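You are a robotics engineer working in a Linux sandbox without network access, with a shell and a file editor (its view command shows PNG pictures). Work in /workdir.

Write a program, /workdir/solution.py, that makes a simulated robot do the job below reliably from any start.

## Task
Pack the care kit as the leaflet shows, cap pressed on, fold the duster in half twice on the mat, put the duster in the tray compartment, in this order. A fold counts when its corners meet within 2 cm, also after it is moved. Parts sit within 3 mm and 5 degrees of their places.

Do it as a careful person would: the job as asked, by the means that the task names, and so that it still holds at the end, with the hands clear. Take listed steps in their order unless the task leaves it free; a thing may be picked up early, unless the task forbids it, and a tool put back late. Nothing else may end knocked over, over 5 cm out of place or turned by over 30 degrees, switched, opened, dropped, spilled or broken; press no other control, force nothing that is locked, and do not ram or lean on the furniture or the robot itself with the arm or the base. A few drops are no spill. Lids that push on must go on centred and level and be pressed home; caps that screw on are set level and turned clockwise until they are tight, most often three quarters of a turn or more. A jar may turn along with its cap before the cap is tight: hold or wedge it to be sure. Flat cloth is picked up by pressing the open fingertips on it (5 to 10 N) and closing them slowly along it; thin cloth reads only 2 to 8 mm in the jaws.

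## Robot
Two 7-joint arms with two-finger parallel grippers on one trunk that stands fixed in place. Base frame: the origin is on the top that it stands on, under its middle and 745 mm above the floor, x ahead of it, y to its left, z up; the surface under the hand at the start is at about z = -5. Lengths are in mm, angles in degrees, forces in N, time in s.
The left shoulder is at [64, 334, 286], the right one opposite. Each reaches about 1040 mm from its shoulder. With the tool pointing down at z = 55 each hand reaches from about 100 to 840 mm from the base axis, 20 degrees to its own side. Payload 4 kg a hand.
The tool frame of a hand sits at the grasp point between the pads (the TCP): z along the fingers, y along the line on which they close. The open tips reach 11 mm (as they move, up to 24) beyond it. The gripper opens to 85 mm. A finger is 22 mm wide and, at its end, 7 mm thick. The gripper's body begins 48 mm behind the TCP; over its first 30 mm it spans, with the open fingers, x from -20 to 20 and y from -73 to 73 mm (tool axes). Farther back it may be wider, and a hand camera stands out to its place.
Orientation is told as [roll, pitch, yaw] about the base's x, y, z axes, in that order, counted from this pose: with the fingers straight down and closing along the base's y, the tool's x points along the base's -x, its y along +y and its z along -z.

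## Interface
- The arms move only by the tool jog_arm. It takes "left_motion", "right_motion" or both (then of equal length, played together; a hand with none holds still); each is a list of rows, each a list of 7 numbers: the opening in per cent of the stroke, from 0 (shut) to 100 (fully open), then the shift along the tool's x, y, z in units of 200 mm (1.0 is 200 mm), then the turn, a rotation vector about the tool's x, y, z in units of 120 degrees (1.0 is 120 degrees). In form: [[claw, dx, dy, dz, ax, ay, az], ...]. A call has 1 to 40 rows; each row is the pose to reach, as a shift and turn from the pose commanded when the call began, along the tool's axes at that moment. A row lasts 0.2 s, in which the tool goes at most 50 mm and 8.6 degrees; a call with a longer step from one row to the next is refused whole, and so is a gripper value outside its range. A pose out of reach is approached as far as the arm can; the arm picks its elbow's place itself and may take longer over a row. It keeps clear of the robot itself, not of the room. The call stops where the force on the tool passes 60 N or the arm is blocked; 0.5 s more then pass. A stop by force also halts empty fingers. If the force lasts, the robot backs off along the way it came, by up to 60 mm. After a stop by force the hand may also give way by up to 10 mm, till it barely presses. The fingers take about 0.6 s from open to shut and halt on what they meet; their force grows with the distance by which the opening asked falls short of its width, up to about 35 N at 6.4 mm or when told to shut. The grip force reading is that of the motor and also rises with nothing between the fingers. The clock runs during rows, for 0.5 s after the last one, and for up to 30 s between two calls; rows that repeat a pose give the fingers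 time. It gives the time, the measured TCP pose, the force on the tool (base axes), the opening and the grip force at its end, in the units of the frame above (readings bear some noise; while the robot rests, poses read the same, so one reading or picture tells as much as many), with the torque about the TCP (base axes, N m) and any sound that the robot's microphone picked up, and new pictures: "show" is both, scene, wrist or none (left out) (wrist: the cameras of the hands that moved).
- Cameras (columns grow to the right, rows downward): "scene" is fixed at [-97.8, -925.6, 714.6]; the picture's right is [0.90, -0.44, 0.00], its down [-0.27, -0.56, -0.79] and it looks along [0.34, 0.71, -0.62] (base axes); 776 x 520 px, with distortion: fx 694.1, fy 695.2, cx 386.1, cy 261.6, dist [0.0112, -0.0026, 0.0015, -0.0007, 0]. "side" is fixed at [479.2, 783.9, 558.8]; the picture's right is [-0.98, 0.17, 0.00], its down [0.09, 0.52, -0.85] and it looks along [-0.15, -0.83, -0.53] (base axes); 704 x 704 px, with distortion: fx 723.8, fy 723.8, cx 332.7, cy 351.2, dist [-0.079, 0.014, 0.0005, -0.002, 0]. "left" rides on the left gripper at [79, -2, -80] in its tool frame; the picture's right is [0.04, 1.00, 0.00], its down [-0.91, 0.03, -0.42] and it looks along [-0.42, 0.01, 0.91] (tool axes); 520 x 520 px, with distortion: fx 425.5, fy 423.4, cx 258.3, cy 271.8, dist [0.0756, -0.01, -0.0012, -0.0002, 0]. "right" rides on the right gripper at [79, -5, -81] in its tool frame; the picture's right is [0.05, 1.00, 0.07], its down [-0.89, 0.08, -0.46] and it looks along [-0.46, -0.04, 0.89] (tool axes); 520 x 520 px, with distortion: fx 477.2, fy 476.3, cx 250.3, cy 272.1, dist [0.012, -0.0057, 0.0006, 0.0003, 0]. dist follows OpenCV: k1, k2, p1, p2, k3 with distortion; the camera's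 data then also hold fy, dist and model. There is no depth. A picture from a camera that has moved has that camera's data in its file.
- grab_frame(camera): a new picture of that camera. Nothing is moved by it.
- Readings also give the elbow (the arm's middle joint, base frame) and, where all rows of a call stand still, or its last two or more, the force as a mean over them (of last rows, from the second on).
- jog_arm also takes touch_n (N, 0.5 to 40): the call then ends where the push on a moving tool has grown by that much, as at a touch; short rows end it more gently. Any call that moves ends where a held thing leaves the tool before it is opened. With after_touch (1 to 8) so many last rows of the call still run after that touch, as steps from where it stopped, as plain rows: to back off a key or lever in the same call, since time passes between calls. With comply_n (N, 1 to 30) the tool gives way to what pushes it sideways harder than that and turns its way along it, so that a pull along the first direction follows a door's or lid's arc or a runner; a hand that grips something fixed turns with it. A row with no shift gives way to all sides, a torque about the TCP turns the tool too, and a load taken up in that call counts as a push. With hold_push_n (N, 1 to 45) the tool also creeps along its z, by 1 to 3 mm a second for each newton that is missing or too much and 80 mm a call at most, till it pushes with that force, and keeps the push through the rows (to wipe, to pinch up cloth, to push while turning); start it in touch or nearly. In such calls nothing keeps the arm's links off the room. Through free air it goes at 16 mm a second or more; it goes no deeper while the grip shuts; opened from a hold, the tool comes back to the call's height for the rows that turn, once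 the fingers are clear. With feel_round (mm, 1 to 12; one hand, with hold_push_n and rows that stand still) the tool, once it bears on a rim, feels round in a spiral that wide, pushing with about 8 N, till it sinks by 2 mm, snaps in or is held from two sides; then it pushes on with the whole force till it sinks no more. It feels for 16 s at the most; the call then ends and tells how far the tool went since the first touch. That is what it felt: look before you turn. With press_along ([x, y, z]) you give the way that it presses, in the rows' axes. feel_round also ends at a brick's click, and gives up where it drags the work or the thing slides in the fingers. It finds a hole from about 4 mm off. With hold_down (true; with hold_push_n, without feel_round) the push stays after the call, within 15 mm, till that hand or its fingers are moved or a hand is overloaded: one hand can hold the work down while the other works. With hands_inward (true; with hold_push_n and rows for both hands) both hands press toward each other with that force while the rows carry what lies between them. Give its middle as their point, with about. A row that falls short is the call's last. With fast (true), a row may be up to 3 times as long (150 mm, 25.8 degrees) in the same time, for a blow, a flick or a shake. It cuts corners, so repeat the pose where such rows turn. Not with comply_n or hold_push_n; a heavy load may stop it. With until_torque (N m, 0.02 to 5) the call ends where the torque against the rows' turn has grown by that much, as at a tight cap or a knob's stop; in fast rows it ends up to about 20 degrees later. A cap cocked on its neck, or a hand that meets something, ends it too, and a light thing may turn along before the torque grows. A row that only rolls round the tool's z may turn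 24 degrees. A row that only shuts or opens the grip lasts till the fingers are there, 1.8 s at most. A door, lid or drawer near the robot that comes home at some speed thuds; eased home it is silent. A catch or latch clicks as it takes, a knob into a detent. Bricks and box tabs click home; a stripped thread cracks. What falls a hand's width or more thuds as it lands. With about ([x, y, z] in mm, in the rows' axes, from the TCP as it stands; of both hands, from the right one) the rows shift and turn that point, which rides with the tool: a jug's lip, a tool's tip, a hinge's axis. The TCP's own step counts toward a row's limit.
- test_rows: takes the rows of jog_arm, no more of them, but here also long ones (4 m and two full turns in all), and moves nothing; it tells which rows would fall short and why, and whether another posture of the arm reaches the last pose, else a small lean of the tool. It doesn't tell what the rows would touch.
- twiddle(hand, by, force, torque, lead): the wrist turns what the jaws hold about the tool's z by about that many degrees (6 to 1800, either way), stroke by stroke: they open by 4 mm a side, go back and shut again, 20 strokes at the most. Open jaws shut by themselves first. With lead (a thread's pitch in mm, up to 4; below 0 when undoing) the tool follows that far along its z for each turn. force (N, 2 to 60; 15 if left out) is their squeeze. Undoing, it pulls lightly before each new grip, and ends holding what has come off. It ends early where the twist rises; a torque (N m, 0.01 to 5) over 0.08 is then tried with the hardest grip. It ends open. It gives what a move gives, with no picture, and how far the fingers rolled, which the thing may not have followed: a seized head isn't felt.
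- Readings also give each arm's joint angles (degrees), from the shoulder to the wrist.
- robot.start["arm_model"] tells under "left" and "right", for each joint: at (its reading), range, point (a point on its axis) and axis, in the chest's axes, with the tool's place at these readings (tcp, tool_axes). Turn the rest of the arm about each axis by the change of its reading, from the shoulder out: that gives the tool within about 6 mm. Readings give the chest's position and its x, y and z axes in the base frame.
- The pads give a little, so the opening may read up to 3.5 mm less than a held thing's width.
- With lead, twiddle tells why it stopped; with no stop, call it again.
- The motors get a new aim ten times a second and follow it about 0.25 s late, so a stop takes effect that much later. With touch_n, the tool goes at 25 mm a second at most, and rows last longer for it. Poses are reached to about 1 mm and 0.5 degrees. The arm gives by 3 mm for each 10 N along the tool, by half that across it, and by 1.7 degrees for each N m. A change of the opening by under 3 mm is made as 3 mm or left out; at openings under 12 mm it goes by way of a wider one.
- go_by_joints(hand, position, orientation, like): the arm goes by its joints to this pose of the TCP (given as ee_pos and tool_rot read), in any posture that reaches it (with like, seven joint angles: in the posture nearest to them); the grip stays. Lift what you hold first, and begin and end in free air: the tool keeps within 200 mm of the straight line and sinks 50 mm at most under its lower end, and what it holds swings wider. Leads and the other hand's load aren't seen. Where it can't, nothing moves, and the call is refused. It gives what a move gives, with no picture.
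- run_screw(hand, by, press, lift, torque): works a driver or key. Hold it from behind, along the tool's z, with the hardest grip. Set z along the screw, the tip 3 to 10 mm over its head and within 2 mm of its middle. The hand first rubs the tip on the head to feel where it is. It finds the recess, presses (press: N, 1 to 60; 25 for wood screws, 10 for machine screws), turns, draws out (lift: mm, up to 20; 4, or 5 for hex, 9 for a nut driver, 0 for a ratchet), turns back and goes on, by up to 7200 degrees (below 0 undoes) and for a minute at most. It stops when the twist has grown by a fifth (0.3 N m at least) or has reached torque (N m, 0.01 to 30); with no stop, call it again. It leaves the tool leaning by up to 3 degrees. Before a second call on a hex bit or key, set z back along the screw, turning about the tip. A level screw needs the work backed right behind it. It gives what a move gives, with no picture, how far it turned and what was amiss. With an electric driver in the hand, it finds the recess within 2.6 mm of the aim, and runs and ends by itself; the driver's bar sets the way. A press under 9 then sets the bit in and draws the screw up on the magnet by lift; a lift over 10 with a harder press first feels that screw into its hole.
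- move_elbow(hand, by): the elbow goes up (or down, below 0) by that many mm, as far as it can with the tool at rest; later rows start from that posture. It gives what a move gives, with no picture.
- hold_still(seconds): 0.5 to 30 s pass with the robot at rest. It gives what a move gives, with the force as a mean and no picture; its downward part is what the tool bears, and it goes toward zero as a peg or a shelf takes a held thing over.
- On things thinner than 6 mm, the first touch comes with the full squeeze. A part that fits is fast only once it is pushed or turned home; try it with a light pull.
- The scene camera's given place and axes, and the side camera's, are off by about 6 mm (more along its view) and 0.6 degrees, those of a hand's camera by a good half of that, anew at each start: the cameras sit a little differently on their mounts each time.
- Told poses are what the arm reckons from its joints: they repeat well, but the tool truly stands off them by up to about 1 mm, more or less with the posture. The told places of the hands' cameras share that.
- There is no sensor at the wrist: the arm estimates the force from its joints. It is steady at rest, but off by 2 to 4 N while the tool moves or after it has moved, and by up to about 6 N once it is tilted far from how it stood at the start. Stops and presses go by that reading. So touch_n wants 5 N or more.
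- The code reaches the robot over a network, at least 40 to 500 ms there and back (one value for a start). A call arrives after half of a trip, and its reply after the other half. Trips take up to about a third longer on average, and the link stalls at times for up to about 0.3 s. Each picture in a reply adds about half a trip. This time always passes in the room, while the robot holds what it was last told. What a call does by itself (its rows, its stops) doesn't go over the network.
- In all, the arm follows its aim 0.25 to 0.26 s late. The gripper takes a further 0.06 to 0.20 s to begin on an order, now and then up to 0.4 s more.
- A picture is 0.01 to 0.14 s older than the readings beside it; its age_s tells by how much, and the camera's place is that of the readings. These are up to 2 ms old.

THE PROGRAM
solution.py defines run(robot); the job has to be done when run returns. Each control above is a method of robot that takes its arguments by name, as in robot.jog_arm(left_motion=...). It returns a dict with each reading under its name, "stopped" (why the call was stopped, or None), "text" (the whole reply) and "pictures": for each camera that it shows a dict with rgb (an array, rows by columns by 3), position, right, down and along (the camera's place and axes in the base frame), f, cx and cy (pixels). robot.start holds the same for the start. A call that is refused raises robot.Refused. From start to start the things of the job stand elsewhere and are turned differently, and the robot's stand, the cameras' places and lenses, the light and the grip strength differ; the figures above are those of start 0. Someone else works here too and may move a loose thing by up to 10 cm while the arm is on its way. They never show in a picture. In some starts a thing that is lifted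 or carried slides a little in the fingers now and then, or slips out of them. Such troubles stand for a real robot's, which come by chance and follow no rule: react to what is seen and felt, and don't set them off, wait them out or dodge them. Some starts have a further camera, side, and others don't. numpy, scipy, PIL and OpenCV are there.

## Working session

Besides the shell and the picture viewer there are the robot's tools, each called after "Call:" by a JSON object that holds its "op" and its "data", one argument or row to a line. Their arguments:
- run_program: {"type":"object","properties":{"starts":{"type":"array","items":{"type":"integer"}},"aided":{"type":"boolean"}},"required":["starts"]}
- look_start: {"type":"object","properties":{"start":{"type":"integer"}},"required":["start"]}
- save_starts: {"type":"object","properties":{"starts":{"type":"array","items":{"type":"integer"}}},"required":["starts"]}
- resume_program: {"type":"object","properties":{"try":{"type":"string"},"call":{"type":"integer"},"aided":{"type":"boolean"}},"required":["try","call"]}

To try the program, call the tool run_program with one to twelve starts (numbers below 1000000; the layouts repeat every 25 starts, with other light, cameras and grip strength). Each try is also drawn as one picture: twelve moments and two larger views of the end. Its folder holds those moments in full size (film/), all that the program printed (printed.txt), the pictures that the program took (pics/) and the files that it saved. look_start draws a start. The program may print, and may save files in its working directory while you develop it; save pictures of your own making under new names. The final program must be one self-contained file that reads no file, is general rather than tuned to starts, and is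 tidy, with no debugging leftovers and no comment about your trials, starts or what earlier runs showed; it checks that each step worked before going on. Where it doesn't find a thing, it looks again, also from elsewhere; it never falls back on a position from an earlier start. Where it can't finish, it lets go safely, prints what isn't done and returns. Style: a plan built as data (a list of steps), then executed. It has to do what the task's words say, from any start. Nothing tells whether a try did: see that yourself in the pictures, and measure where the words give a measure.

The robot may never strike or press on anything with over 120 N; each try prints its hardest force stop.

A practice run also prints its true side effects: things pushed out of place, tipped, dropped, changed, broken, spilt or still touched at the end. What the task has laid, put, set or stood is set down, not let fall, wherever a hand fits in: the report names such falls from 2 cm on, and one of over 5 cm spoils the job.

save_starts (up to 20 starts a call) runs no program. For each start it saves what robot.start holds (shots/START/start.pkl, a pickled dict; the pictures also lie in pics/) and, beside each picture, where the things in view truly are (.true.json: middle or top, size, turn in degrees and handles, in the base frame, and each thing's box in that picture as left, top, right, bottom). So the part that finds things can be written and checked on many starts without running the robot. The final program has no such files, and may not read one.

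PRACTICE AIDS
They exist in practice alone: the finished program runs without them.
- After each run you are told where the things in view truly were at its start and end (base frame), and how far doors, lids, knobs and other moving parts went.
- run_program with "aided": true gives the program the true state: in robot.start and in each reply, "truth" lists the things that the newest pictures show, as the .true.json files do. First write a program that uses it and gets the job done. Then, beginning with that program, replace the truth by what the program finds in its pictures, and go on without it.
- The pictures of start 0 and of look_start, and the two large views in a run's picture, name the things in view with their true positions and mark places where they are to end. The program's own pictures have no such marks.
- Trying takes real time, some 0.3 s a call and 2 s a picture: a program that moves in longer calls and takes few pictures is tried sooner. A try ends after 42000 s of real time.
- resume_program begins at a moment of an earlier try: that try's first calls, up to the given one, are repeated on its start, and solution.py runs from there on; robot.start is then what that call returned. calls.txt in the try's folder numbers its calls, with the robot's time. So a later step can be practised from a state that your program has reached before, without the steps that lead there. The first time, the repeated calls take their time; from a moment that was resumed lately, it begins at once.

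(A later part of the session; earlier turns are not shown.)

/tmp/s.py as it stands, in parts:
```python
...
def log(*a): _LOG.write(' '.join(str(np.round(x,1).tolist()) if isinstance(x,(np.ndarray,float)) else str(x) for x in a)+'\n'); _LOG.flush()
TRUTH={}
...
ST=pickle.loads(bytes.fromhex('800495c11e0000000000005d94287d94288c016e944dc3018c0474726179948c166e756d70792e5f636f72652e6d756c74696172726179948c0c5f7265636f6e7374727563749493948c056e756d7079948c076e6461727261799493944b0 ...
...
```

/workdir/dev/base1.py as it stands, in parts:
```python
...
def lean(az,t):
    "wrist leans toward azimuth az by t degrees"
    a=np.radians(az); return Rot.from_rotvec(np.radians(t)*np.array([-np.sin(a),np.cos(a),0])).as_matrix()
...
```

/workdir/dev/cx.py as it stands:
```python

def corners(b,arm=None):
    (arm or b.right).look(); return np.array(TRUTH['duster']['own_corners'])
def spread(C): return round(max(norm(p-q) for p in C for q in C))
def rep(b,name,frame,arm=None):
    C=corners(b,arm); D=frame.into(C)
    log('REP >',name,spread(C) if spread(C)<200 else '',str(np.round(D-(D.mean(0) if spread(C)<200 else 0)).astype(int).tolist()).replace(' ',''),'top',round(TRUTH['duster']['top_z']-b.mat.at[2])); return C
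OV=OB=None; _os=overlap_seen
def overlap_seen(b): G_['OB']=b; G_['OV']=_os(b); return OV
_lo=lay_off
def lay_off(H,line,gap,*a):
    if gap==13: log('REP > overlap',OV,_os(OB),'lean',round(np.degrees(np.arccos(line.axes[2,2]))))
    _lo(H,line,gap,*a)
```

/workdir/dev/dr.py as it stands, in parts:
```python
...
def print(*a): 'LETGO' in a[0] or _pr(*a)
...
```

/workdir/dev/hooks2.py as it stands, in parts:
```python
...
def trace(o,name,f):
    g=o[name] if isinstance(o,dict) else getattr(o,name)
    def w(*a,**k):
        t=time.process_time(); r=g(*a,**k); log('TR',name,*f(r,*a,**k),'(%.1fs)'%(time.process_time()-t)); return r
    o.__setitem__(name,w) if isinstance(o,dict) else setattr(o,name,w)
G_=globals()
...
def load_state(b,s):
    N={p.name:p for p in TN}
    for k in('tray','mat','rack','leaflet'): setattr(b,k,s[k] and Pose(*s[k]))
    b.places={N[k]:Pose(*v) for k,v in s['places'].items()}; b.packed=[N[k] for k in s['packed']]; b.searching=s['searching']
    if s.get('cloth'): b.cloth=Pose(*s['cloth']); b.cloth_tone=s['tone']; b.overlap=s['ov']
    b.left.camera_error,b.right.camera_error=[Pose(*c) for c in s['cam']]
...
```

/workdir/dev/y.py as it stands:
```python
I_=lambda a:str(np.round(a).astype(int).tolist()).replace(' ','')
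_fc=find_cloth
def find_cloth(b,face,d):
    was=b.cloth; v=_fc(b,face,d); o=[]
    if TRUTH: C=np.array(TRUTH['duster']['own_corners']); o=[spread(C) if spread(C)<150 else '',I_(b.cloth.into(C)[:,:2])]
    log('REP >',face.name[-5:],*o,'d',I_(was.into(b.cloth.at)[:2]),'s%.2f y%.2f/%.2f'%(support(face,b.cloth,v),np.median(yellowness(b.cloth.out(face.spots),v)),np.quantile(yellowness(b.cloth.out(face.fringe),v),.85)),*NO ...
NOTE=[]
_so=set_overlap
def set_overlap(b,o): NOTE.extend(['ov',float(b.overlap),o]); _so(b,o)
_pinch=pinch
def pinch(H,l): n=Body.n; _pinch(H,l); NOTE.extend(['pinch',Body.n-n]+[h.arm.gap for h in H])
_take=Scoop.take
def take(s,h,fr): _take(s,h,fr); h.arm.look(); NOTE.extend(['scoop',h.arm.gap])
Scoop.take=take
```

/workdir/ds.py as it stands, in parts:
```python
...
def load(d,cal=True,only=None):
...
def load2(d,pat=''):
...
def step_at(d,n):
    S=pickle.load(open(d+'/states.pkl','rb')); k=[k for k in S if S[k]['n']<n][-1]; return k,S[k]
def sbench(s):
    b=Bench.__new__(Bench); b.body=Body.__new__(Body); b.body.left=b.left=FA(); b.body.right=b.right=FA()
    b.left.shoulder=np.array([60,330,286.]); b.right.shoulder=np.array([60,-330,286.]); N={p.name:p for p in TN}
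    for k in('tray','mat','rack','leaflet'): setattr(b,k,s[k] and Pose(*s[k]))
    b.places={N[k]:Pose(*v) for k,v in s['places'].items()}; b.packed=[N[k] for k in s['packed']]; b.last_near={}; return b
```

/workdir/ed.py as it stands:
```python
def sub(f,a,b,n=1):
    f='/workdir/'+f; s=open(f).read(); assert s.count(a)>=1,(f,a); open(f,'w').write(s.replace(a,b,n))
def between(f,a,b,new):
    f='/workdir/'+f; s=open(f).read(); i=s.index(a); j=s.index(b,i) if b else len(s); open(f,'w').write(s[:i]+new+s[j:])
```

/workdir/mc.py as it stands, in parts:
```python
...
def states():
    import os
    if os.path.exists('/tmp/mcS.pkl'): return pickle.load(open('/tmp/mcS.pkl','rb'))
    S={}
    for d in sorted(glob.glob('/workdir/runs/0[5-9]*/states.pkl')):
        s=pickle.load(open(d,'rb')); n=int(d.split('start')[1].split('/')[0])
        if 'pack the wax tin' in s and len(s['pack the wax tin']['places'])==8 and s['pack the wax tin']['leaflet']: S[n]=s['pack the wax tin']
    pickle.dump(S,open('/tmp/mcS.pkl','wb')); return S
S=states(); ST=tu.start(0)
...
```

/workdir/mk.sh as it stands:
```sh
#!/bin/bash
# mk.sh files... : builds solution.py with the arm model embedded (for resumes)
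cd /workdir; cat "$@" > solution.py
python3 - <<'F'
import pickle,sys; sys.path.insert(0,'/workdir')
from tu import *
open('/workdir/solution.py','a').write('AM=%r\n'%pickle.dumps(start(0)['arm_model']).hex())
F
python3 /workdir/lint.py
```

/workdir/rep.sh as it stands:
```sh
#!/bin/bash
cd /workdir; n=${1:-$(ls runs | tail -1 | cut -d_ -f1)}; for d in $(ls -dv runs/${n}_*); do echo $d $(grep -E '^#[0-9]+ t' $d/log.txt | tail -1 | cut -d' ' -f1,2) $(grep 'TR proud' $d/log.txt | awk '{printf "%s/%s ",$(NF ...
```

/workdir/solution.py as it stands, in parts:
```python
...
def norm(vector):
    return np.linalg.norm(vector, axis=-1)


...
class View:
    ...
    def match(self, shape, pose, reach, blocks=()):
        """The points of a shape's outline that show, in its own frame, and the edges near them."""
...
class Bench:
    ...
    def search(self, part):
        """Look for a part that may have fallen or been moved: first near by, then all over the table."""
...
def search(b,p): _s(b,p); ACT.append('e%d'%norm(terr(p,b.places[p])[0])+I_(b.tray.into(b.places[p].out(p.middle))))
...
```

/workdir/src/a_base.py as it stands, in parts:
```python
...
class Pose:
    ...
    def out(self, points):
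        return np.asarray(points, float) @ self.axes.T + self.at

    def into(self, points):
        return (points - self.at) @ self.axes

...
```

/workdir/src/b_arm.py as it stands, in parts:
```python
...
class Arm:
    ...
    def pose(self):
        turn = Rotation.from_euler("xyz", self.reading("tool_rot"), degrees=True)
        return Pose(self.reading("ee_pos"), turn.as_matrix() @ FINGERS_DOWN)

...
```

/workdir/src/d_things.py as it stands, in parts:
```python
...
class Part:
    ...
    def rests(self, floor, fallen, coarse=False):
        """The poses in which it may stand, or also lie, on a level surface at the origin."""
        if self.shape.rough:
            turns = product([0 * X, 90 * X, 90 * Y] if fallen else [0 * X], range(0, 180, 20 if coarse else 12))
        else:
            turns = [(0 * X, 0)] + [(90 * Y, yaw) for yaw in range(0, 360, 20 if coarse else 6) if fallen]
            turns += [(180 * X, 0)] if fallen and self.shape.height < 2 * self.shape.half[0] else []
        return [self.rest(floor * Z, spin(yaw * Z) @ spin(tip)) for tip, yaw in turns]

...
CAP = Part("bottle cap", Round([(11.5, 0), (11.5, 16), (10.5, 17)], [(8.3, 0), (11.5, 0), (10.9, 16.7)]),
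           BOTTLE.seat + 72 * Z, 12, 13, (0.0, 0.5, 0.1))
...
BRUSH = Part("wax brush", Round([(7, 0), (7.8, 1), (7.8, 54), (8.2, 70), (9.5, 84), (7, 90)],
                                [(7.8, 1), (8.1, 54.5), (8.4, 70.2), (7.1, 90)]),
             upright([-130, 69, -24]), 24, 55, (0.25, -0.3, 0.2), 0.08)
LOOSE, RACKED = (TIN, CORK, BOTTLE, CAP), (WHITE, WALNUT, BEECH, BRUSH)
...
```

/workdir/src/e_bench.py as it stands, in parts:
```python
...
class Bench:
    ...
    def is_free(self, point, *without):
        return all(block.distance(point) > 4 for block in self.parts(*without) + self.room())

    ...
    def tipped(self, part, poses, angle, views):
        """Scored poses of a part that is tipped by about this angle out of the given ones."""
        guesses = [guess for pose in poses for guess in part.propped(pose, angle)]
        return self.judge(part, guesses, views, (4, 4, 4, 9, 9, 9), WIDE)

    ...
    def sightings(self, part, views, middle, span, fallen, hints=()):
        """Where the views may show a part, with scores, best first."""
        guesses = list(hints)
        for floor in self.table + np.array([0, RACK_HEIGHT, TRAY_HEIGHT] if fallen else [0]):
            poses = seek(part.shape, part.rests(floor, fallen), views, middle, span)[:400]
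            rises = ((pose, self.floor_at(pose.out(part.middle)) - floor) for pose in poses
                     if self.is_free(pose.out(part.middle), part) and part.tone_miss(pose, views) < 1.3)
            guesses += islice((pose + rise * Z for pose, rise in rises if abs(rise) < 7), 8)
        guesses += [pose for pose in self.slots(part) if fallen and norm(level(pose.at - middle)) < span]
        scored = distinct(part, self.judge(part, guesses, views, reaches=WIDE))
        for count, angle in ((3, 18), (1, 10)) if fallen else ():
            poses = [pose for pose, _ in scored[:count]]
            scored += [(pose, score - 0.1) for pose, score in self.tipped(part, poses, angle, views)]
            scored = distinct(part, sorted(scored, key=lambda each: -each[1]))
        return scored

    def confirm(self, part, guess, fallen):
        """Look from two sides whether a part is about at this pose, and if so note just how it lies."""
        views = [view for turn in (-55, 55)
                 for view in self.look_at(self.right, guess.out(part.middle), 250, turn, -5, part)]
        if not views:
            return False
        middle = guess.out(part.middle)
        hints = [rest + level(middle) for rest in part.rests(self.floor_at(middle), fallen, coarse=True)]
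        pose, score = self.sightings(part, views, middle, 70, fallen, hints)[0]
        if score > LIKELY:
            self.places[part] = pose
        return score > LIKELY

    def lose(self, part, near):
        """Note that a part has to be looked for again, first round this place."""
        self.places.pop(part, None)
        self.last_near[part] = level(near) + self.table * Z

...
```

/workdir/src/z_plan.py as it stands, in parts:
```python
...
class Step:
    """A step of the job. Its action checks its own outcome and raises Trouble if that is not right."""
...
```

View /workdir/v/m.png

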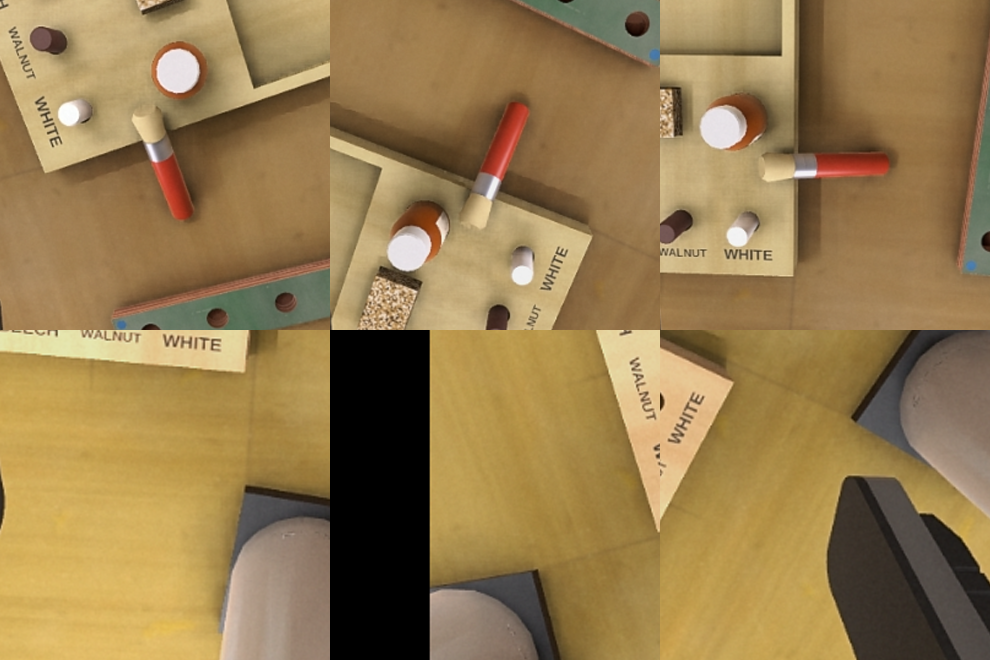

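```bash
cd /workdir && export OMP_NUM_THREADS=1 && python3 - <<'E'
from ed import *
sub('src/d_things.py','''"""The poses in which it may stand, or also lie, on a level surface at the origin."""''','''"""The poses in which it may stand, or also lie or lean, on a level surface at the origin."""''')
sub('src/d_things.py','''            turns = [(0 * X, 0)] + [(90 * Y, yaw) for yaw in range(0, 360, 20 if coarse else 6) if fallen]
            turns += [(180 * X, 0)] if fallen and self.shape.height < 2 * self.shape.half[0] else []
''','''            squat = self.shape.height < 2 * self.shape.half[0]
            turns = [(0 * X, 0)] + [(90 * Y, yaw) for yaw in range(0, 360, 20 if coarse else 6) if fallen]
            turns += [(180 * X, 0)] if fallen and squat else []
            turns += product([62 * Y, 118 * Y], range(0, 360, 10)) if fallen and not (squat or coarse) else []
''')
sub('src/e_bench.py','''            scored += [(pose, score - 0.1) for pose, score in self.tipped(part, poses, angle, views)]
''','''            scored += [(pose, score - 0.1) for pose, score in self.tipped(part, poses, angle, views)
                       if part is CAP or self.is_free(pose.out(part.middle), part)]
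''')
E
cat > t54.py <<'E'
from ds import *
d='runs/100_start0'; V=[v for v in load2(d,'surveys$') if v.n>1040][:3]
b=sbench(step_at(d,1050)[1]); b.places={}; b.packed=list(LOOSE+RACKED[:3]); c=np.array([330,-304,23.])
t=time.time(); S=b.sightings(BRUSH,V,c+[40,50,0],230,True); print(time.time()-t)
for q,s in S[:3]: print(q.out(BRUSH.middle)-c,q.axes[:,2],s)
pickle.dump((S[0][0].at,S[0][0].axes),open('/tmp/lean.pkl','wb'))
E
python3 t54.py; sed -n 1,40p mc.py
```

```text
22.017463207244873
[-0.05  0.2  -0.84] [-0.1   0.88  0.47] 0.6426892230429535
[-49.85 125.01  47.06] [0. 0. 1.] 0.25598077737009706
[-54.7   90.4   47.08] [0. 0. 1.] 0.21540541679257721
# Monte-Carlo of the recovery planning with a kinematic robot and perfect sight
import sys,glob,pickle,traceback,time; sys.path.insert(0,'/workdir')
import tu
for f in sorted(glob.glob('/workdir/src/[a-z]_*.py')): exec(compile(open(f).read(),f,'exec'))
cv2.setNumThreads(1); np.set_printoptions(precision=1,suppress=True,linewidth=170)
N={p.name:p for p in LOOSE+RACKED}
def states():
    import os
    if os.path.exists('/tmp/mcS.pkl'): return pickle.load(open('/tmp/mcS.pkl','rb'))
    S={}
    for d in sorted(glob.glob('/workdir/runs/0[5-9]*/states.pkl')):
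        s=pickle.load(open(d,'rb')); n=int(d.split('start')[1].split('/')[0])
        if 'pack the wax tin' in s and len(s['pack the wax tin']['places'])==8 and s['pack the wax tin']['leaflet']: S[n]=s['pack the wax tin']
    pickle.dump(S,open('/tmp/mcS.pkl','wb')); return S
S=states(); ST=tu.start(0)
class FR:
    class Refused(Exception): pass
    def __init__(s): s.start=ST; s.r={k:v for k,v in ST.items() if k!='pictures'}; s.r.update(stopped=None,text=''); s.held=None; s.true=None; s.picks=0
    def grab_frame(s,camera): return ST
    def setp(s,a,p):
        h=a.name; s.r[h+'_ee_pos']=p.at; s.r[h+'_tool_rot']=Rotation.from_matrix(p.axes@FINGERS_DOWN).as_euler('xyz',degrees=True); s.r[h+'_joint angles']=a.joints_for(p)
    def go_by_joints(s,hand,position,orientation,like): s.setp(getattr(s.b,hand),Pose(np.array(position),Rotation.from_euler('xyz',orientation,degrees=True).as_matrix()@FINGERS_DOWN)); return s.r
    def jog_arm(s,**k):
        for a in (s.b.left,s.b.right):
            if a.name+'_motion' in k: s.setp(a,a.aim); s.r[a.name+'_finger_gap']=max(s.w if s.held else 0,a.aim_gap)
        return s.r
def shut_on(arm,part,width):
    r=arm.body.robot; r.held=arm.pose.inverse()@r.true; r.w=width; r.picks+=1; arm.set_gap(0)
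_rel=release
def release(b,rise):
    r=b.body.robot
    if r.held:
        q=b.right.pose@r.held; r.held=None; p=r.part; m=q.out(p.middle)
        r.true=p.rest(level(m)+b.floor_at(m)*Z,q.axes)
    _rel(b,rise)
grip_seen=lambda part,grip,*a,**k:grip
fit=lambda shape,pose,*a,**k:pose
support=lambda *a,**k:1
proud_by=lambda b,p:0
Bench.judge=lambda b,p,g,*a,**k:[(g[0],1)]
```

```bash
cd /workdir && cat rs2.sh; ls dev; for r in 099_start0 099_start7 100_start0; do grep -E 'REP STEP pack the wax brush' runs/$r/log.txt; done; grep -E '^ *(92[0-3]) ' runs/100_start0/calls.txt | cut -c1-100; grep -E '^#92[0-3] ' runs/100_start0/log.txt | cut -c1-60
```

```text
#!/bin/bash
# rs2.sh 'try try ..' step file : resume build for several tries
cd /workdir; ./mk.sh src/[a-z]_*.py dev/hooks.py dev/hooks2.py dev/cx.py dev/y.py $3
python3 - <<F
import pickle
L=[]
for t in '$1'.split():
    S=pickle.load(open('runs/%s/states.pkl'%t,'rb')); L.append(S['$2']); print(t,L[-1]['n'])
open('solution.py','a').write("ST=pickle.loads(bytes.fromhex(%r))\nPLAN=[Step('load',lambda b,a:load_state(b,min(ST,key=lambda s:norm(s['tcp']-b.right.pose.at))))]+PLAN\n"%pickle.dumps(L).hex())
F
base0.py
base1.py
cx.py
dr.py
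hooks.py
hooks2.py
ids.py
l.py
pack1.py
r1.py
r2.py
r3.py
r4.py
r5.py
r6.py
r7.py
r8.py
r9.py
run1.py
run2.py
tb.py
x.py
x_full.py
y.py
REP STEP pack the wax brush #672
REP STEP pack the wax brush #756
REP STEP pack the wax brush #882
920 2034.4 s jog_arm
921 2035.6 s jog_arm
922 2036.3 s jog_arm
923 2037.1 s jog_arm
#920 t2034.4 jog r  [329.9, -300.6, 185.3] [0.1, -4.5, -174.
#921 t2035.6 jog r  [329.6, -300.8, 225.6] [0.1, -4.5, -174.
#922 t2036.3 jog l  [201.1, 278.8, 450.8] [0.0, 0.0, 159.8] 
#922 t2036.3 jog r  [329.8, -300.7, 225.2] [0.1, -4.5, -174.
#923 t2037.1 jog r  [329.7, -300.7, 225.2] [0.1, -4.5, -174.
```

```bash
cd /workdir && for r in 099_start0 099_start7; do awk '/REP STEP pack the wax brush/{f=1} f&&/PIC.*surveys/{print $1; exit}' runs/$r/log.txt; done; cat > dev/r10.py <<'E'
def lost(b,a): b.lose(BRUSH,b.right.pose.at)
def fin(b,a): log('REP >',TRUTH['wax brush']['centre'],TRUTH['wax brush']['tilt'])
trace(G_,'plan_nudge',lambda r,b,p,q:('REP >',b.tray.into(q.out(p.middle)),r[1],r[2]))
PLAN=[Step('lost',lost),Step('pack the wax brush',pack,(BRUSH,),2),Step('fin',fin)]
E
grep -E '^#(70[0-9]|71[0-9]) ' runs/099_start0/log.txt | cut -c1-70 | tail -14; grep -E '^#(78[0-9]|79[0-9]|80[0-9]) ' runs/099_start7/log.txt | grep -B6 -m1 surveys | cut -c1-70
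```

```text
#719
#829
#707 t1361.0 jog r  [297.9, -427.0, 93.6] [0.0, -5.1, 155.5] F [-0.7, 
#708 t1362.4 jog r  [298.1, -427.1, 105.4] [0.0, -5.1, 155.5] F [-0.6,
#709 PIC right tryp/pack/advance/pick/look_at_load
#710 t1365.6 jog r  [298.5, -427.1, 185.5] [0.0, -5.1, 155.5] F [0.3, 
#711 t1369.5 jog r  [329.9, -300.3, 185.3] [0.0, -5.1, -174.2] F [-0.3
#712 t1370.9 jog r  [329.9, -300.3, 185.3] [0.0, -5.1, -174.2] F [-0.4
#713 t1372.1 jog r  [330.3, -300.6, 225.8] [0.0, -5.1, -174.2] F [-0.2
#714 t1372.8 jog l  [200.7, 278.7, 450.4] [0.0, -0.1, 160.0] F [-0.3, 
#714 t1372.8 jog r  [330.3, -300.4, 225.4] [0.0, -5.1, -174.2] F [-0.4
#715 t1373.6 jog r  [330.3, -300.4, 225.4] [0.0, -5.1, -174.2] F [-0.2
#716 t1375.3 jog r  [330.3, -300.4, 225.4] [0.0, -5.1, -174.2] F [-0.1
#717 t1380.4 go_ r  [309.8, -316.5, 312.9] [-0.1, 14.0, 116.3] F [-1.5
#718 t1381.2 jog r  [309.9, -316.5, 312.8] [0.0, 14.0, 116.3] F [-1.6,
#719 PIC right tryp/pack/search/search/surveys
```

```bash
cd /workdir && cat > rs3.sh <<'E'
#!/bin/bash
# rs3.sh 'try:call ..' file : resume build, state of the step that holds the call
cd /workdir; ./mk.sh src/[a-z]_*.py dev/hooks.py dev/hooks2.py dev/cx.py dev/y.py $2
python3 - <<F
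import pickle,re,numpy as np
L=[]
for x in '$1'.split():
    t,n=x.split(':'); S=pickle.load(open('runs/%s/states.pkl'%t,'rb')); k=max((k for k in S if S[k]['n']<=int(n) and k not in('prep','try')),key=lambda k:S[k]['n']); s=S[k]
    l=[l for l in open('runs/%s/log.txt'%t) if re.match(r'#%s t\S+ \S+ r '%n,l)][0]; s['tcp']=np.array(eval(re.search(r'\[.*?\]',l)[0])); L.append(s); print(t,k,s['tcp'])
open('solution.py','a').write("ST=pickle.loads(bytes.fromhex(%r))\nPLAN=[Step('load',lambda b,a:load_state(b,min(ST,key=lambda s:norm(s['tcp']-b.right.pose.at))))]+PLAN\n"%pickle.dumps(L).hex())
F
E
chmod +x rs3.sh; ./rs3.sh '099_start0:714 099_start7:824 100_start0:922' dev/r10.py
```

```text
099_start0 pack the wax brush [ 330.3 -300.4  225.4]
099_start7 pack the wax brush [246.4 -68.3 191.8]
100_start0 pack the wax brush [ 329.8 -300.7  225.2]
```

Call:
{"op": "resume_program", "data": {
  "try": "099_start0",
  "call": 714,
  "aided": true
}}

```text
start 0: the program ran to its end; ended at 1657 s after 111 calls; force stops 0; side effects: none; picture: runs/101_start0/film.png
truly, at the start (base frame, mm): small wax tin middle [188.0, -312.0, 9.0], turned 12.0 degrees; cork block middle [263.0, -353.0, 12.0], turned -151.0 degrees; oil bottle middle [489.0, -401.0, 37.0], turned 14.0 degrees; wax brush middle [296.0, -426.0, 44.0], turned -85.0 degrees; beech wax stick middle [396.0, -418.0, 29.0], turned -85.0 degrees; walnut wax stick middle [446.0, -413.0, 29.0], turned -85.0 degrees; white wax stick middle [346.0, -422.0, 29.0], turned -85.0 degrees; bottle cap middle [341.0, -558.0, 4.0], turned 50.0 degrees; duster middle [384.0, 146.0, 0.0], its own corners [[222.0, 251.0, -1.0], [274.0, -15.0, -1.0], [547.0, 39.0, -1.0], [495.0, 305.0, -1.0]], 99%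 lying open; mat top [373.0, 133.0, -2.0], turned -85.0 degrees; tray compartment top [469.0, -162.0, 1.0], turned -82.0 degrees; wooden tray middle [400.0, -171.0, 10.0], turned -82.0 degrees; leaflet middle [680.0, -34.0, 128.0], turned -85.0 degrees
truly, at the end (base frame, mm): small wax tin middle [326.0, -121.0, 25.0], turned 37.0 degrees; cork block middle [345.0, -181.0, 24.0], turned -82.0 degrees; oil bottle middle [350.0, -244.0, 43.0], turned 90.0 degrees; wax brush middle [262.0, -121.0, 46.0], turned 138.0 degrees; beech wax stick middle [269.0, -166.0, 31.0], turned -31.0 degrees; walnut wax stick middle [275.0, -212.0, 31.0], turned -41.0 degrees; white wax stick middle [281.0, -257.0, 31.0], turned -46.0 degrees; bottle cap middle [350.0, -244.0, 82.0], turned 91.0 degrees; duster middle [384.0, 146.0, 0.0], its own corners [[222.0, 251.0, -1.0], [274.0, -15.0, -1.0], [547.0, 39.0, -1.0], [495.0, 305.0, -1.0]], 99% lying open; mat top [373.0, 133.0, -2.0], turned -85.0 degrees; tray compartment top [469.0, -161.0, 1.0], turned -82.0 degrees; wooden tray middle [400.0, -171.0, 10.0], turned -82.0 degrees; leaflet middle [680.0, -34.0, 128.0], turned -85.0 degrees
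```

Call:
{"op": "resume_program", "data": {
  "try": "099_start7",
  "call": 824,
  "aided": true
}}

```text
start 7: the program ran to its end; ended at 2220 s after 123 calls; force stops 0; side effects: none; picture: runs/102_start7/film.png
truly, at the start (base frame, mm): small wax tin middle [237.0, -485.0, 5.0], turned 178.0 degrees; cork block middle [141.0, -407.0, 8.0], turned 171.0 degrees; oil bottle middle [282.0, -328.0, 33.0], turned 82.0 degrees; wax brush middle [314.0, -399.0, 40.0], turned -84.0 degrees; beech wax stick middle [265.0, -404.0, 25.0], turned -84.0 degrees; walnut wax stick middle [414.0, -389.0, 25.0], turned -84.0 degrees; white wax stick middle [364.0, -394.0, 25.0], turned -84.0 degrees; bottle cap middle [397.0, -294.0, 0.0], turned 71.0 degrees; duster middle [328.0, 136.0, -5.0], its own corners [[173.0, 252.0, -5.0], [208.0, -16.0, -5.0], [483.0, 19.0, -5.0], [448.0, 288.0, -5.0]], 100% lying open; mat top [332.0, 156.0, -6.0], turned -84.0 degrees; tray compartment top [429.0, -149.0, -3.0], turned -85.0 degrees; wooden tray middle [359.0, -155.0, 6.0], turned -85.0 degrees; leaflet middle [645.0, -18.0, 124.0], turned -84.0 degrees
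truly, at the end (base frame, mm): small wax tin middle [288.0, -101.0, 21.0], turned 140.0 degrees; cork block middle [304.0, -163.0, 20.0], turned -85.0 degrees; oil bottle middle [306.0, -226.0, 39.0], turned 153.0 degrees; wax brush middle [224.0, -97.0, 42.0], turned 180.0 degrees; beech wax stick middle [229.0, -143.0, 27.0], turned -44.0 degrees; walnut wax stick middle [232.0, -188.0, 27.0], turned -39.0 degrees; white wax stick middle [235.0, -235.0, 27.0], turned -49.0 degrees; bottle cap middle [306.0, -226.0, 78.0], turned -104.0 degrees; duster middle [328.0, 136.0, -5.0], its own corners [[173.0, 252.0, -5.0], [208.0, -16.0, -5.0], [483.0, 19.0, -5.0], [448.0, 288.0, -5.0]], 100% lying open; mat top [332.0, 156.0, -6.0], turned -84.0 degrees; tray compartment top [429.0, -149.0, -3.0], turned -85.0 degrees; wooden tray middle [360.0, -155.0, 6.0], turned -85.0 degrees
```

Call:
{"op": "resume_program", "data": {
  "try": "100_start0",
  "call": 922,
  "aided": true
}}

```text
start 0: the program ran to its end; ended at 2745 s after 274 calls; force stops 0; side effects: none; picture: runs/103_start0/film.png
truly, at the start (base frame, mm): small wax tin middle [188.0, -312.0, 9.0], turned 12.0 degrees; cork block middle [263.0, -353.0, 12.0], turned -151.0 degrees; oil bottle middle [489.0, -401.0, 37.0], turned 14.0 degrees; wax brush middle [296.0, -426.0, 44.0], turned -85.0 degrees; beech wax stick middle [396.0, -418.0, 29.0], turned -85.0 degrees; walnut wax stick middle [446.0, -413.0, 29.0], turned -85.0 degrees; white wax stick middle [346.0, -422.0, 29.0], turned -85.0 degrees; bottle cap middle [341.0, -558.0, 4.0], turned 50.0 degrees; duster middle [384.0, 146.0, 0.0], its own corners [[222.0, 251.0, -1.0], [274.0, -15.0, -1.0], [547.0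, 39.0, -1.0], [495.0, 305.0, -1.0]], 99% lying open; mat top [373.0, 133.0, -2.0], turned -85.0 degrees; tray compartment top [469.0, -162.0, 1.0], turned -82.0 degrees; wooden tray middle [400.0, -171.0, 10.0], turned -82.0 degrees; leaflet middle [680.0, -34.0, 128.0], turned -85.0 degrees
truly, at the end (base frame, mm): small wax tin middle [325.0, -122.0, 25.0], turned 40.0 degrees; cork block middle [345.0, -182.0, 24.0], turned 99.0 degrees; oil bottle middle [351.0, -245.0, 43.0], turned -110.0 degrees; wax brush middle [330.0, -304.0, 23.0], turned -27.0 degrees; beech wax stick middle [269.0, -168.0, 31.0], turned -31.0 degrees; walnut wax stick middle [276.0, -213.0, 31.0], turned -58.0 degrees; white wax stick middle [283.0, -258.0, 31.0], turned -52.0 degrees; bottle cap middle [351.0, -245.0, 82.0], turned 96.0 degrees; duster middle [384.0, 146.0, 0.0], its own corners [[222.0, 251.0, -1.0], [274.0, -15.0, -1.0], [547.0, 39.0, -1.0], [495.0, 305.0, -1.0]], 99% lying open; mat top [373.0, 133.0, -2.0], turned -85.0 degrees; tray compartment top [469.0, -160.0, 1.0], turned -81.0 degrees
```

```bash
cd /workdir && for n in 101 102 103; do ./rep.sh $n; done
```

```text
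runs/101_start0 #110 t1656.4 0.4/0.0
lan_nudge REP > [-7.5, -213.7, -20.6] [-3.9, 29.7, 0.0] 8 (0.1s)
lan_nudge REP > [-7.3, -204.2, -20.6] [11.1, 26.8, 0.0] 2 (0.2s)
> [262.0, -121.0, 46.0] 0
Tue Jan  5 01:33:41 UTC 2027
runs/102_start7 #122 t2219.2 0.6/0.0
lan_nudge REP > [-124.5, 115.0, -20.4] [-3.9, 29.7, 0.0] 8 (0.5s)
> [224.0, -97.0, 42.0] 0
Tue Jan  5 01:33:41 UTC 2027
runs/103_start0 #274 t2745.2
!! pack the wax brush: the wax brush was not found
!! pack the wax brush: the wax brush was not found
!! Not done: pack the wax brush; fin
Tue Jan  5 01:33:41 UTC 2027
```

```bash
cd /workdir && grep -E 'TR judge|PIC' runs/103_start0/log.txt | cut -c1-150 | head -24
```

```text
#1 PIC left __init__/__init__/__init__
#2 PIC right __init__/__init__/__init__
#7 PIC right pack/search/surveys
#10 PIC right pack/search/surveys
#13 PIC right pack/search/surveys
TR judge ['search', 'sightings'] wax brush [0.62, 0.27, 0.22] [0.0, 0.2, -1.1] tilt 62 62 (2.8s)
TR judge ['sightings', 'tipped'] wax brush [0.62, 0.45, 0.3] [0.1, 0.1, -0.8] tilt 63 62 (3.6s)
TR judge ['sightings', 'tipped'] wax brush [0.62, 0.62, 0.62] [-0.0, 0.1, -1.5] tilt 63 62 (1.0s)
#16 PIC right pack/search/confirm
#19 PIC right pack/search/confirm
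TR judge ['confirm', 'sightings'] wax brush [0.2, 0.18, 0.17] [-1.6, 2.8, -18.6] tilt 90 62 (1.6s)
TR judge ['sightings', 'tipped'] wax brush [0.29, 0.26, 0.24] [41.7, 31.6, 43.8] tilt 163 62 (2.8s)
TR judge ['sightings', 'tipped'] wax brush [0.33, 0.31, 0.25] [-2.5, 5.0, -13.6] tilt 77 62 (0.6s)
#22 PIC right pack/search/confirm
#25 PIC right pack/search/confirm
TR judge ['confirm', 'sightings'] wax brush [0.19, 0.19, 0.15] [-48.6, 127.7, 47.1] tilt 0 62 (1.8s)
TR judge ['sightings', 'tipped'] wax brush [0.29, 0.17, 0.22] [-50.5, 111.8, 48.0] tilt 159 62 (2.0s)
TR judge ['sightings', 'tipped'] wax brush [0.43, 0.26, 0.23] [-51.0, 110.8, 41.0] tilt 151 62 (0.8s)
#28 PIC right pack/search/confirm
#31 PIC right pack/search/confirm
TR judge ['confirm', 'sightings'] wax brush [0.25, 0.18, 0.17] [-54.8, 90.5, 47.0] tilt 0 62 (1.6s)
TR judge ['sightings', 'tipped'] wax brush [0.36, 0.27, 0.26] [-50.7, 102.3, 36.9] tilt 159 62 (2.5s)
TR judge ['sightings', 'tipped'] wax brush [0.29, 0.23, 0.23] [-54.8, 91.9, 29.3] tilt 176 62 (0.9s)
#34 PIC right pack/search/surveys/look_around
```

```bash
cd /workdir && python3 - <<'E'
from ed import *
sub('src/e_bench.py','''        pose, score = self.sightings(part, views, middle, 70, fallen, hints)[0]''','''        pose, score = self.sightings(part, views, middle, 70, fallen, [guess] + hints)[0]''')
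E
./rs3.sh '100_start0:922' dev/r10.py
```

```text
100_start0 pack the wax brush [ 329.8 -300.7  225.2]
```

Call:
{"op": "resume_program", "data": {
  "try": "100_start0",
  "call": 922,
  "aided": true
}}

```text
start 0: the program ran to its end; ended at 2165 s after 58 calls; force stops 0; side effects: none; picture: runs/104_start0/film.png
truly, at the start (base frame, mm): small wax tin middle [188.0, -312.0, 9.0], turned 12.0 degrees; cork block middle [263.0, -353.0, 12.0], turned -151.0 degrees; oil bottle middle [489.0, -401.0, 37.0], turned 14.0 degrees; wax brush middle [296.0, -426.0, 44.0], turned -85.0 degrees; beech wax stick middle [396.0, -418.0, 29.0], turned -85.0 degrees; walnut wax stick middle [446.0, -413.0, 29.0], turned -85.0 degrees; white wax stick middle [346.0, -422.0, 29.0], turned -85.0 degrees; bottle cap middle [341.0, -558.0, 4.0], turned 50.0 degrees; duster middle [384.0, 146.0, 0.0], its own corners [[222.0, 251.0, -1.0], [274.0, -15.0, -1.0], [547.0, 39.0, -1.0], [495.0, 305.0, -1.0]], 99% lying open; mat top [373.0, 133.0, -2.0], turned -85.0 degrees; tray compartment top [469.0, -162.0, 1.0], turned -82.0 degrees; wooden tray middle [400.0, -171.0, 10.0], turned -82.0 degrees; leaflet middle [680.0, -34.0, 128.0], turned -85.0 degrees
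truly, at the end (base frame, mm): small wax tin middle [325.0, -122.0, 25.0], turned 40.0 degrees; cork block middle [345.0, -182.0, 24.0], turned 99.0 degrees; oil bottle middle [351.0, -245.0, 43.0], turned -110.0 degrees; wax brush middle [261.0, -122.0, 46.0], turned 134.0 degrees; beech wax stick middle [269.0, -168.0, 31.0], turned -31.0 degrees; walnut wax stick middle [276.0, -213.0, 31.0], turned -58.0 degrees; white wax stick middle [283.0, -258.0, 31.0], turned -52.0 degrees; bottle cap middle [351.0, -245.0, 82.0], turned 96.0 degrees; duster middle [384.0, 146.0, 0.0], its own corners [[222.0, 251.0, -1.0], [274.0, -15.0, -1.0], [547.0, 39.0, -1.0], [495.0, 305.0, -1.0]], 99% lying open; mat top [373.0, 133.0, -2.0], turned -85.0 degrees; tray compartment top [469.0, -160.0, 1.0], turned -81.0 degrees; wooden tray middle [400.0, -171.0, 10.0], turned -81.0 degrees; leaflet middle [680.0, -34.0, 128.0], turned -85.0 degrees
```

```bash
cd /workdir && ./rep.sh 104
```

```text
runs/104_start0 #57 t2164.8 0.5/0.0
> [261.0, -122.0, 46.0] 0
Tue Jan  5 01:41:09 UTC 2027
```

```bash
cd /workdir && cat src/g_cloth.py src/h_fold.py; cat src/[a-z]_*.py > solution.py; python3 lint.py x
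```

```text
# ---------------------------------------------------------------------------------------------
# The duster: holding it
# ---------------------------------------------------------------------------------------------
# The hands hold the cloth along a line. The frame of such a line has its origin at the
# fingertips, y along the line and x along the way in which the fingers close.

PINCH_GAP, PLEAT_GAPS, SLIDE_GAP = 55, (28, 22, 14), 42
FLAP = 23    # how much of the cloth stands between the pads


def leaning(frame, x, z, lean=0.0):
    """A line at this place in a frame, with the hands leaning toward its x."""
    return frame @ Pose(x * X + z * Z, spin(lean * Y))


@dataclass(frozen=True)
class Hold:
    """Where along a line a hand holds it, and how the hand is turned."""
    arm: Arm
    place: float
    yaw: float

    def tool(self, line, gap=0.0):
        return line @ Pose(self.place * Y + tip_reach(gap) * Z, hand_axes(self.yaw))

    def ease(self, lines, blocks):
        """The degrees left to the joints' limits along these lines; not above zero if they can't be followed."""
        tools = [self.tool(line) for line in lines]
        turns = [self.arm.joints_for(tool)[4::2].sum() for tool in tools]
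        if abs(np.diff(turns)).max() > 150 or self.arm.clearance(tools, blocks, PLEAT_GAPS[0]) < 3:
            return 0
        return min(map(self.arm.slack, tools))


@dataclass(frozen=True)
class Scoop:
    """A way to take an edge by its faces: the hand's lean, and the lower fingertip's x and z with the opening."""
    lean: float
    stops: tuple

    def line(self, frame, x, z, gap):
        return leaning(frame, x, z, self.lean) @ upright(-gap / 2 * X)

    def lines(self, frame):
        return [self.line(frame, *stop) for stop in self.stops]

    def take(self, hold, frame):
        lead([hold], self.lines(frame)[:1], self.stops[0][2], step=20)
        for before, after in zip(self.stops, self.stops[1:]):
            rows = np.linspace(before, after, int(norm(np.subtract(after, before)) / 7.5) + 2)[1:]
            lead([hold], [self.line(frame, *row) for row in rows], rows[:, 2], dwell=1 if after[2] else 3)


RIM_SCOOP = Scoop(50, ((62, 20, 50), (62, -16, 50), (21, -16, 50), (21, -16, 27.5), (3, 5, 0)))
CREASE_SCOOP = Scoop(45, ((30, 35, 42), (23, 7, 42), (5, 7, 42), (5, 8, 32), (5, 8, 0)))


def plan_holds(bench, options):
    """The first holds that can follow their lines, and those lines. An option gives each arm's place, and lines."""
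    blocks = bench.parts() + bench.room()
    for places, lines in options:
        teams = [[Hold(arm, place, yaw) for arm, place in places.items()] for yaw in (90, -90)]
        eases = [min(hold.ease(lines, blocks) for hold in holds) for holds in teams]
        if max(eases) > 0:
            return teams[np.argmax(eases)], lines
    raise Trouble("the duster is out of reach")


def lead(holds, lines, gaps=0.0, **options):
    """Move the hands with their line through these poses and openings."""
    stops = list(zip(lines, np.broadcast_to(gaps, len(lines))))
    holds[0].arm.body.move({hold.arm: [(hold.tool(line, gap), gap) for line, gap in stops] for hold in holds}, **options)


def reach(bench, holds, line, gap):
    """Bring the open hands above a line."""
    for hold in holds:
        hold.arm.set_gap(gap)
        hold.arm.travel(hold.tool(line + 80 * Z, gap), bench.blocks(hold.arm))
    lead(holds, [line + 55 * Z], gap, step=30, dwell=1)


def press_on(holds, line):
    """Press the open fingertips on the cloth; once more, if a finger folds in under the push."""
    for _ in range(4):
        lead(holds, [line + 20 * Z], PINCH_GAP, rows=3)
        lead(holds, [line + 4 * Z], PINCH_GAP, step=8, dwell=1)
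        holds[0].arm.body.move({hold.arm: [hold.arm.aim] for hold in holds}, dwell=7, hold_push_n=8)
        if all(hold.arm.gap > PINCH_GAP - 2 for hold in holds):
            return
    raise Trouble("the fingertips do not stand square on the duster")


def pinch(holds, line):
    """Close the fingertips slowly along the cloth, which draws up a pleat.

    They shut on the pleat just above the mat. A hand that gets nothing presses again, and for longer.
    """
    body = holds[0].arm.body
    for gap in PLEAT_GAPS:
        press_on(holds, line)
        for rows in (round((PINCH_GAP - gap) / 4), 2, 2):
            if body.move({hold.arm: [(hold.arm.aim, gap)] for hold in holds}, rows=rows, dwell=1, hold_push_n=8):
                break
        lead(holds, [line + 5 * Z], gap, rows=3, dwell=1)
        lead(holds, [line + 3 * Z], rows=7, dwell=2)
        holds = [hold for hold in holds if not hold.arm.holds_something]
        if not holds:
            return
    raise Trouble("the fingers did not pick up the duster")


def slide(hold, line, distance):
    """Press the open fingertips lightly on the cloth and draw its top layer so far along the line's x."""
    arm = hold.arm
    lead([hold], [line + 13 * Z], SLIDE_GAP, step=15)
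    lead([hold], [line + 3 * Z], SLIDE_GAP, step=4, dwell=1)
    arm.move(arm.aim, dwell=3, hold_push_n=7)
    arm.move(arm.aim + distance * line.axes[:, 0], step=4, dwell=1, hold_push_n=7)
    arm.move(arm.aim + 15 * Z, arm.aim + 50 * Z, rows=2)


def carry(holds, lines, step=12, dwell=0):
    """Lead the held cloth through these lines."""
    if not all(hold.arm.holds_something for hold in holds):
        raise Trouble("the fingers do not hold the duster")
    lead(holds, lines, step=step, dwell=dwell)
    holds[0].arm.check()


def lay_off(holds, line, gap, aside, rise):
    """Open the hands while they give way toward the flap between the pads, and take them up."""
    way = unit(level(line.axes[:, 0]))
    lead(holds, [line + aside * way + rise * Z], gap, rows=4)
    lead(holds, [line + 2 * aside * way + 45 * Z], gap, step=10)


# ---------------------------------------------------------------------------------------------
# The duster: folding and stowing
# ---------------------------------------------------------------------------------------------
# Lifted by a pleat along its middle, the duster hangs folded once and is laid down so. Its end is
# then rested on the tray's rim, where a finger gets under both layers, and turned over to the other
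# end. The paths give x and z of the held line, counted from where the corners come to lie.

DOWN_TO_MAT = ((-56, 172), (-46, 154), (-22, 128), (12, 105))
DOWN_TO_RIM = ((-90, 173), (-82, 168))
FIRST_LAY = ((57, 75), (88, 44), (106, 22), (117, 12))
RIM_Y, RIM_HOLD_Y = 96, 83
TURN_OVER = ((0.06, 58), (0.25, 92), (0.5, 103), (0.75, 75), (0.9, 40), (1, 12))
LAST_LAY = ((-69, 90), (51, 85), (93, 50), (111, 22), (121, 10))
LOWER_HALF_FLAT = 113    # the lower half lies flat this far from its corners; then the second crease begins
CREASE_UP = 19           # the upper half has to lie this far beyond the lower one to tip that crease up
PINCH_PLACES, PLEAT_STRETCH = (113, 89, 66), 3


def find_cloth(bench, face, distance):
    """Look from two sides for the cloth's upper face, round where it should be. Gives the views."""
    park(bench, bench.left)
    bench.right.set_gap(STROKE)
    for farther in (0, 170):
        middle = bench.cloth.out(face.spots.mean(0))
        views = [view for turn in (-35, 35) for view in bench.look_at(bench.right, middle, distance + farther, turn, 10)]
        rests = [upright(bench.cloth.at[2] * Z, bench.cloth.yaw + turn) for turn in range(-40, 41, 2)]
        guesses = [bench.cloth] + seek(face, rests, views, middle, 350, 2)[:12] if views else []
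        guesses = [guess for guess in guesses
                   if norm(guess.at - bench.cloth.at) < 160 and cover(guess.out(face.spots), views, bench.cloth_tone) > 0.65]
        scored = best_fit(face, guesses[:6], views, (8, 8, 0, 0, 0, 4), reaches=(4, 3, 3))
        if scored and scored[0][1] > 0.3:
            bench.cloth = max(scored, key=lambda each: each[1] + cover(each[0].out(face.spots), views)
                              - cover(each[0].out(face.fringe), views, bench.cloth_tone or np.inf))[0]
            return views
    raise Trouble(f"the {face.name} was not found")


def check_corners(bench, face, views):
    """See that no layer of the folded duster sticks out."""
    if cover(bench.cloth.out(face.fringe), views, bench.cloth_tone) > 0.15:
        raise Trouble("the corners of the duster do not meet")


def check_unmoved(bench, face):
    """See from near by that the cloth still lies where it was found."""
    views = [bench.right.look()]
    pose = fit(face, bench.cloth, views, (3, 3, 2, 0, 0, 1), reaches=(8, 5, 3), pivot=bench.cloth.into(bench.right.pose.at))
    if support(face, pose, views) < 0.1:
        raise Trouble("the duster has been moved")


def on_mat(bench, x, y, yaw=0.0):
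    """A frame on the mat, given in that of the cloth."""
    return upright(level(bench.cloth.out([x, y, 0])) + bench.mat.at[2] * Z, bench.cloth.yaw + yaw)


def first_lay(hem, descent, rise):
    """The lines that lay the doubled cloth down with its hem trailing, and with its right end raised so high."""
    return [leaning(hem, x, z) for x, z in descent] + [
        leaning(hem @ Pose(share * rise / 2 * Z, spin(-share * rise / 4 * X)), x, z, 10 * share)
        for (x, z), share in zip(FIRST_LAY, (0.4, 0.7, 0.9, 1))]


def hem_by_rim(bench):
    """The middle of the doubled cloth's hem when it lies on the mat, with its end on the compartment's rim."""
    hem = bench.tray @ upright([COMPARTMENT_MIDDLE[0] - FOLDED / 2, RIM_HOLD_Y + PINCH_PLACES[0] + PLEAT_STRETCH,
                                MAT_HEIGHT - TRAY_HEIGHT])
    beyond_mat = bench.mat.into(hem.out([FOLDED + 8, DUSTER_HALF, 0]))[0] - MAT_HALF[0]
    return hem @ upright(-np.clip(beyond_mat, 0, 18) * X)


def fold_first(bench, _attempt):
    """Fold the duster in half on the mat, and leave its right end on the rim of the compartment."""
    bench.cloth = bench.mat + Z
    views = find_cloth(bench, DUSTER, 470)
    bench.cloth_tone = np.median(yellowness(bench.cloth.out(DUSTER.spots), views))
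    middle = on_mat(bench, 0, 0)
    flat = first_lay(bench.mat @ upright(-30 * Y), DOWN_TO_MAT, 0)
    propped = first_lay(hem_by_rim(bench), DOWN_TO_RIM, TRAY_HEIGHT - MAT_HEIGHT)
    way = [middle, middle + DOWN_TO_MAT[0][1] * Z, *flat, *propped]
    holds, _ = plan_holds(bench, [({bench.right: -PINCH_PLACES[0], bench.left: place}, way) for place in PINCH_PLACES])
    reach(bench, holds, middle, PINCH_GAP)
    check_unmoved(bench, DUSTER)
    pinch(holds, middle)
    holds = [replace(hold, place=hold.place + np.copysign(PLEAT_STRETCH, hold.place)) for hold in holds]
    for lift, lay in ((way[1:2], flat), ([flat[3] + 15 * Z, flat[2] + 45 * Z], propped)):
        carry(holds, lift)
        carry(holds, lay[:1], step=25, dwell=3)
        carry(holds, lay[1:], dwell=5)
    lay_off(holds, propped[-1], 45, 3, 10)
    lead(holds, [propped[-1] + 110 * Z], 45, step=25)
    bench.cloth = hem_by_rim(bench) @ upright([-3, DUSTER_HALF, 2])


def check_strip(bench, _attempt):
    check_corners(bench, STRIP, find_cloth(bench, STRIP, 330))


def turn_over(end, rim, lean):
    """The lines that take the cloth's end from the rim over to its other end, and away from there."""
    span = end.into(rim.at)[0]
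    arc = [leaning(end, span + (FLAP - span) * share, z, RIM_SCOOP.lean + (lean - RIM_SCOOP.lean) * min(1, 1.25 * share))
           for share, z in TURN_OVER]
    return RIM_SCOOP.lines(rim)[:1] + arc + [leaning(end, FLAP - 22, 12, lean), leaning(end, FLAP - 30, 60, lean)]


def overlap_seen(bench):
    """How far the held upper half lies beyond the lower half, told by the line across it."""
    guesses = [bench.cloth @ upright([FOLDED / 2, y - 70, 3]) for y in range(-21, 16, 3)]
    pose, share = best_fit(CROSS_LINE, guesses, [bench.right.look()], (0, 3, 0, 0, 0, 3))[0]
    return bench.cloth.into(pose.at)[1] + 70 if share > 0.3 else -3


def fold_second(bench, attempt):
    """Take the end that rests on the rim and lay it on the other end."""
    if attempt:
        find_cloth(bench, STRIP, 330)
    end = on_mat(bench, FOLDED / 2 - 3, -3, -90)
    rim = bench.tray @ upright([bench.tray.into(end.out([240, 2, 0]))[0], RIM_Y, 0], -90)
    (hold,), lines = plan_holds(bench, [({bench.right: 0}, turn_over(end, rim, lean)) for lean in range(-25, 20, 5)])
    reach(bench, [hold], lines[0], RIM_SCOOP.stops[0][2])
    check_unmoved(bench, STRIP)
    RIM_SCOOP.take(hold, rim)
    carry([hold], lines[1:-3])
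    carry([hold], lines[-3:-2], step=8, dwell=1)
    last = lines[-3] + (1 - overlap_seen(bench)) * bench.cloth.axes[:, 1]
    carry([hold], [last], step=4, dwell=1)
    lay_off([hold], last, 13, -8, 3)
    bench.cloth, bench.overlap = bench.cloth + 3 * Z, 0


def find_square(bench):
    """Find the twice folded duster. A small shift of what shows is one of its upper half on the lower half."""
    before, middle = bench.cloth, SQUARE.spots.mean(0)
    views = find_cloth(bench, SQUARE, 330)
    shift = before.into(bench.cloth.out(middle)) - middle
    if norm(shift) < 26:
        bench.overlap += shift[1]
    return views


def set_overlap(bench, overlap):
    """Slide the upper half on the lower one, till it lies so far beyond it."""
    top = on_mat(bench, FOLDED / 2, -47 - bench.overlap, -90)
    (hold,), _ = plan_holds(bench, [({bench.right: 0}, [top, top + 50 * Z])])
    reach(bench, [hold], top, SLIDE_GAP)
    check_unmoved(bench, SQUARE)
    slide(hold, top, bench.overlap - overlap)
    bench.cloth, bench.overlap = bench.cloth @ upright((overlap - bench.overlap) * Y), overlap


def square_up(bench, _attempt):
    """Bring the upper half's corners over those of the lower half if they are off, and see that they meet."""
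    views = find_square(bench)
    if abs(bench.overlap) > 11:
        set_overlap(bench, 2)
        views = find_square(bench)
    check_corners(bench, SQUARE, views)


def stow(bench, attempt):
    """Tip the second crease up, take the duster by it and draw it over the rim into the compartment.

    The grip draws the upper half back to where it was.
    """
    if attempt:
        find_square(bench)
    set_overlap(bench, CREASE_UP + 2 * attempt)
    crease = on_mat(bench, FOLDED / 2, 2 * attempt - LOWER_HALF_FLAT - bench.overlap, -90)
    end = bench.tray @ upright([COMPARTMENT_MIDDLE[0], FOLDED / 2, -COMPARTMENT_DEPTH], -90)
    way = [leaning(crease, -20, 70)] + [leaning(end, x, z, max(0, x / 8)) for x, z in LAST_LAY]
    room = bench.tray.into(crease.at)[1] - TRAY_HALF[1]
    scoop = replace(CREASE_SCOOP, lean=np.interp(room, (40, 95), (15, CREASE_SCOOP.lean)))
    (hold,), lines = plan_holds(bench, [({bench.right: 0}, scoop.lines(crease) + way)])
    reach(bench, [hold], lines[0], SLIDE_GAP)
    check_unmoved(bench, SQUARE)
    scoop.take(hold, crease)
    carry([hold], way)
    lay_off([hold], way[-1], 24, (24 - hold.arm.gap) / 3, 3)
    bench.cloth = end @ upright([0, -FOLDED / 2, 5], 90)


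def check_stowed(bench, _attempt):
    """See that the duster lies within the compartment and is still folded."""
    views = find_cloth(bench, SQUARE, 330)
    check_corners(bench, SQUARE, views)
    rim = bench.tray.out(rectangle_outline(*COMPARTMENT_MIDDLE, *np.add(COMPARTMENT_HALF, 5), 8)[0])
    aside = bench.tray.into(bench.cloth.out(SQUARE.spots.mean(0)))[:2] - COMPARTMENT_MIDDLE
    if abs(aside).max() > FOLDED / 4 or cover(rim, views, bench.cloth_tone) > 0.04:
        raise Trouble("the duster is not within the compartment")


unused {'run', '__doc__'}
long [551, 784, 1100, 1150, 1270, 1318, 1630, 1720, 1724, 1742, 1797]
```

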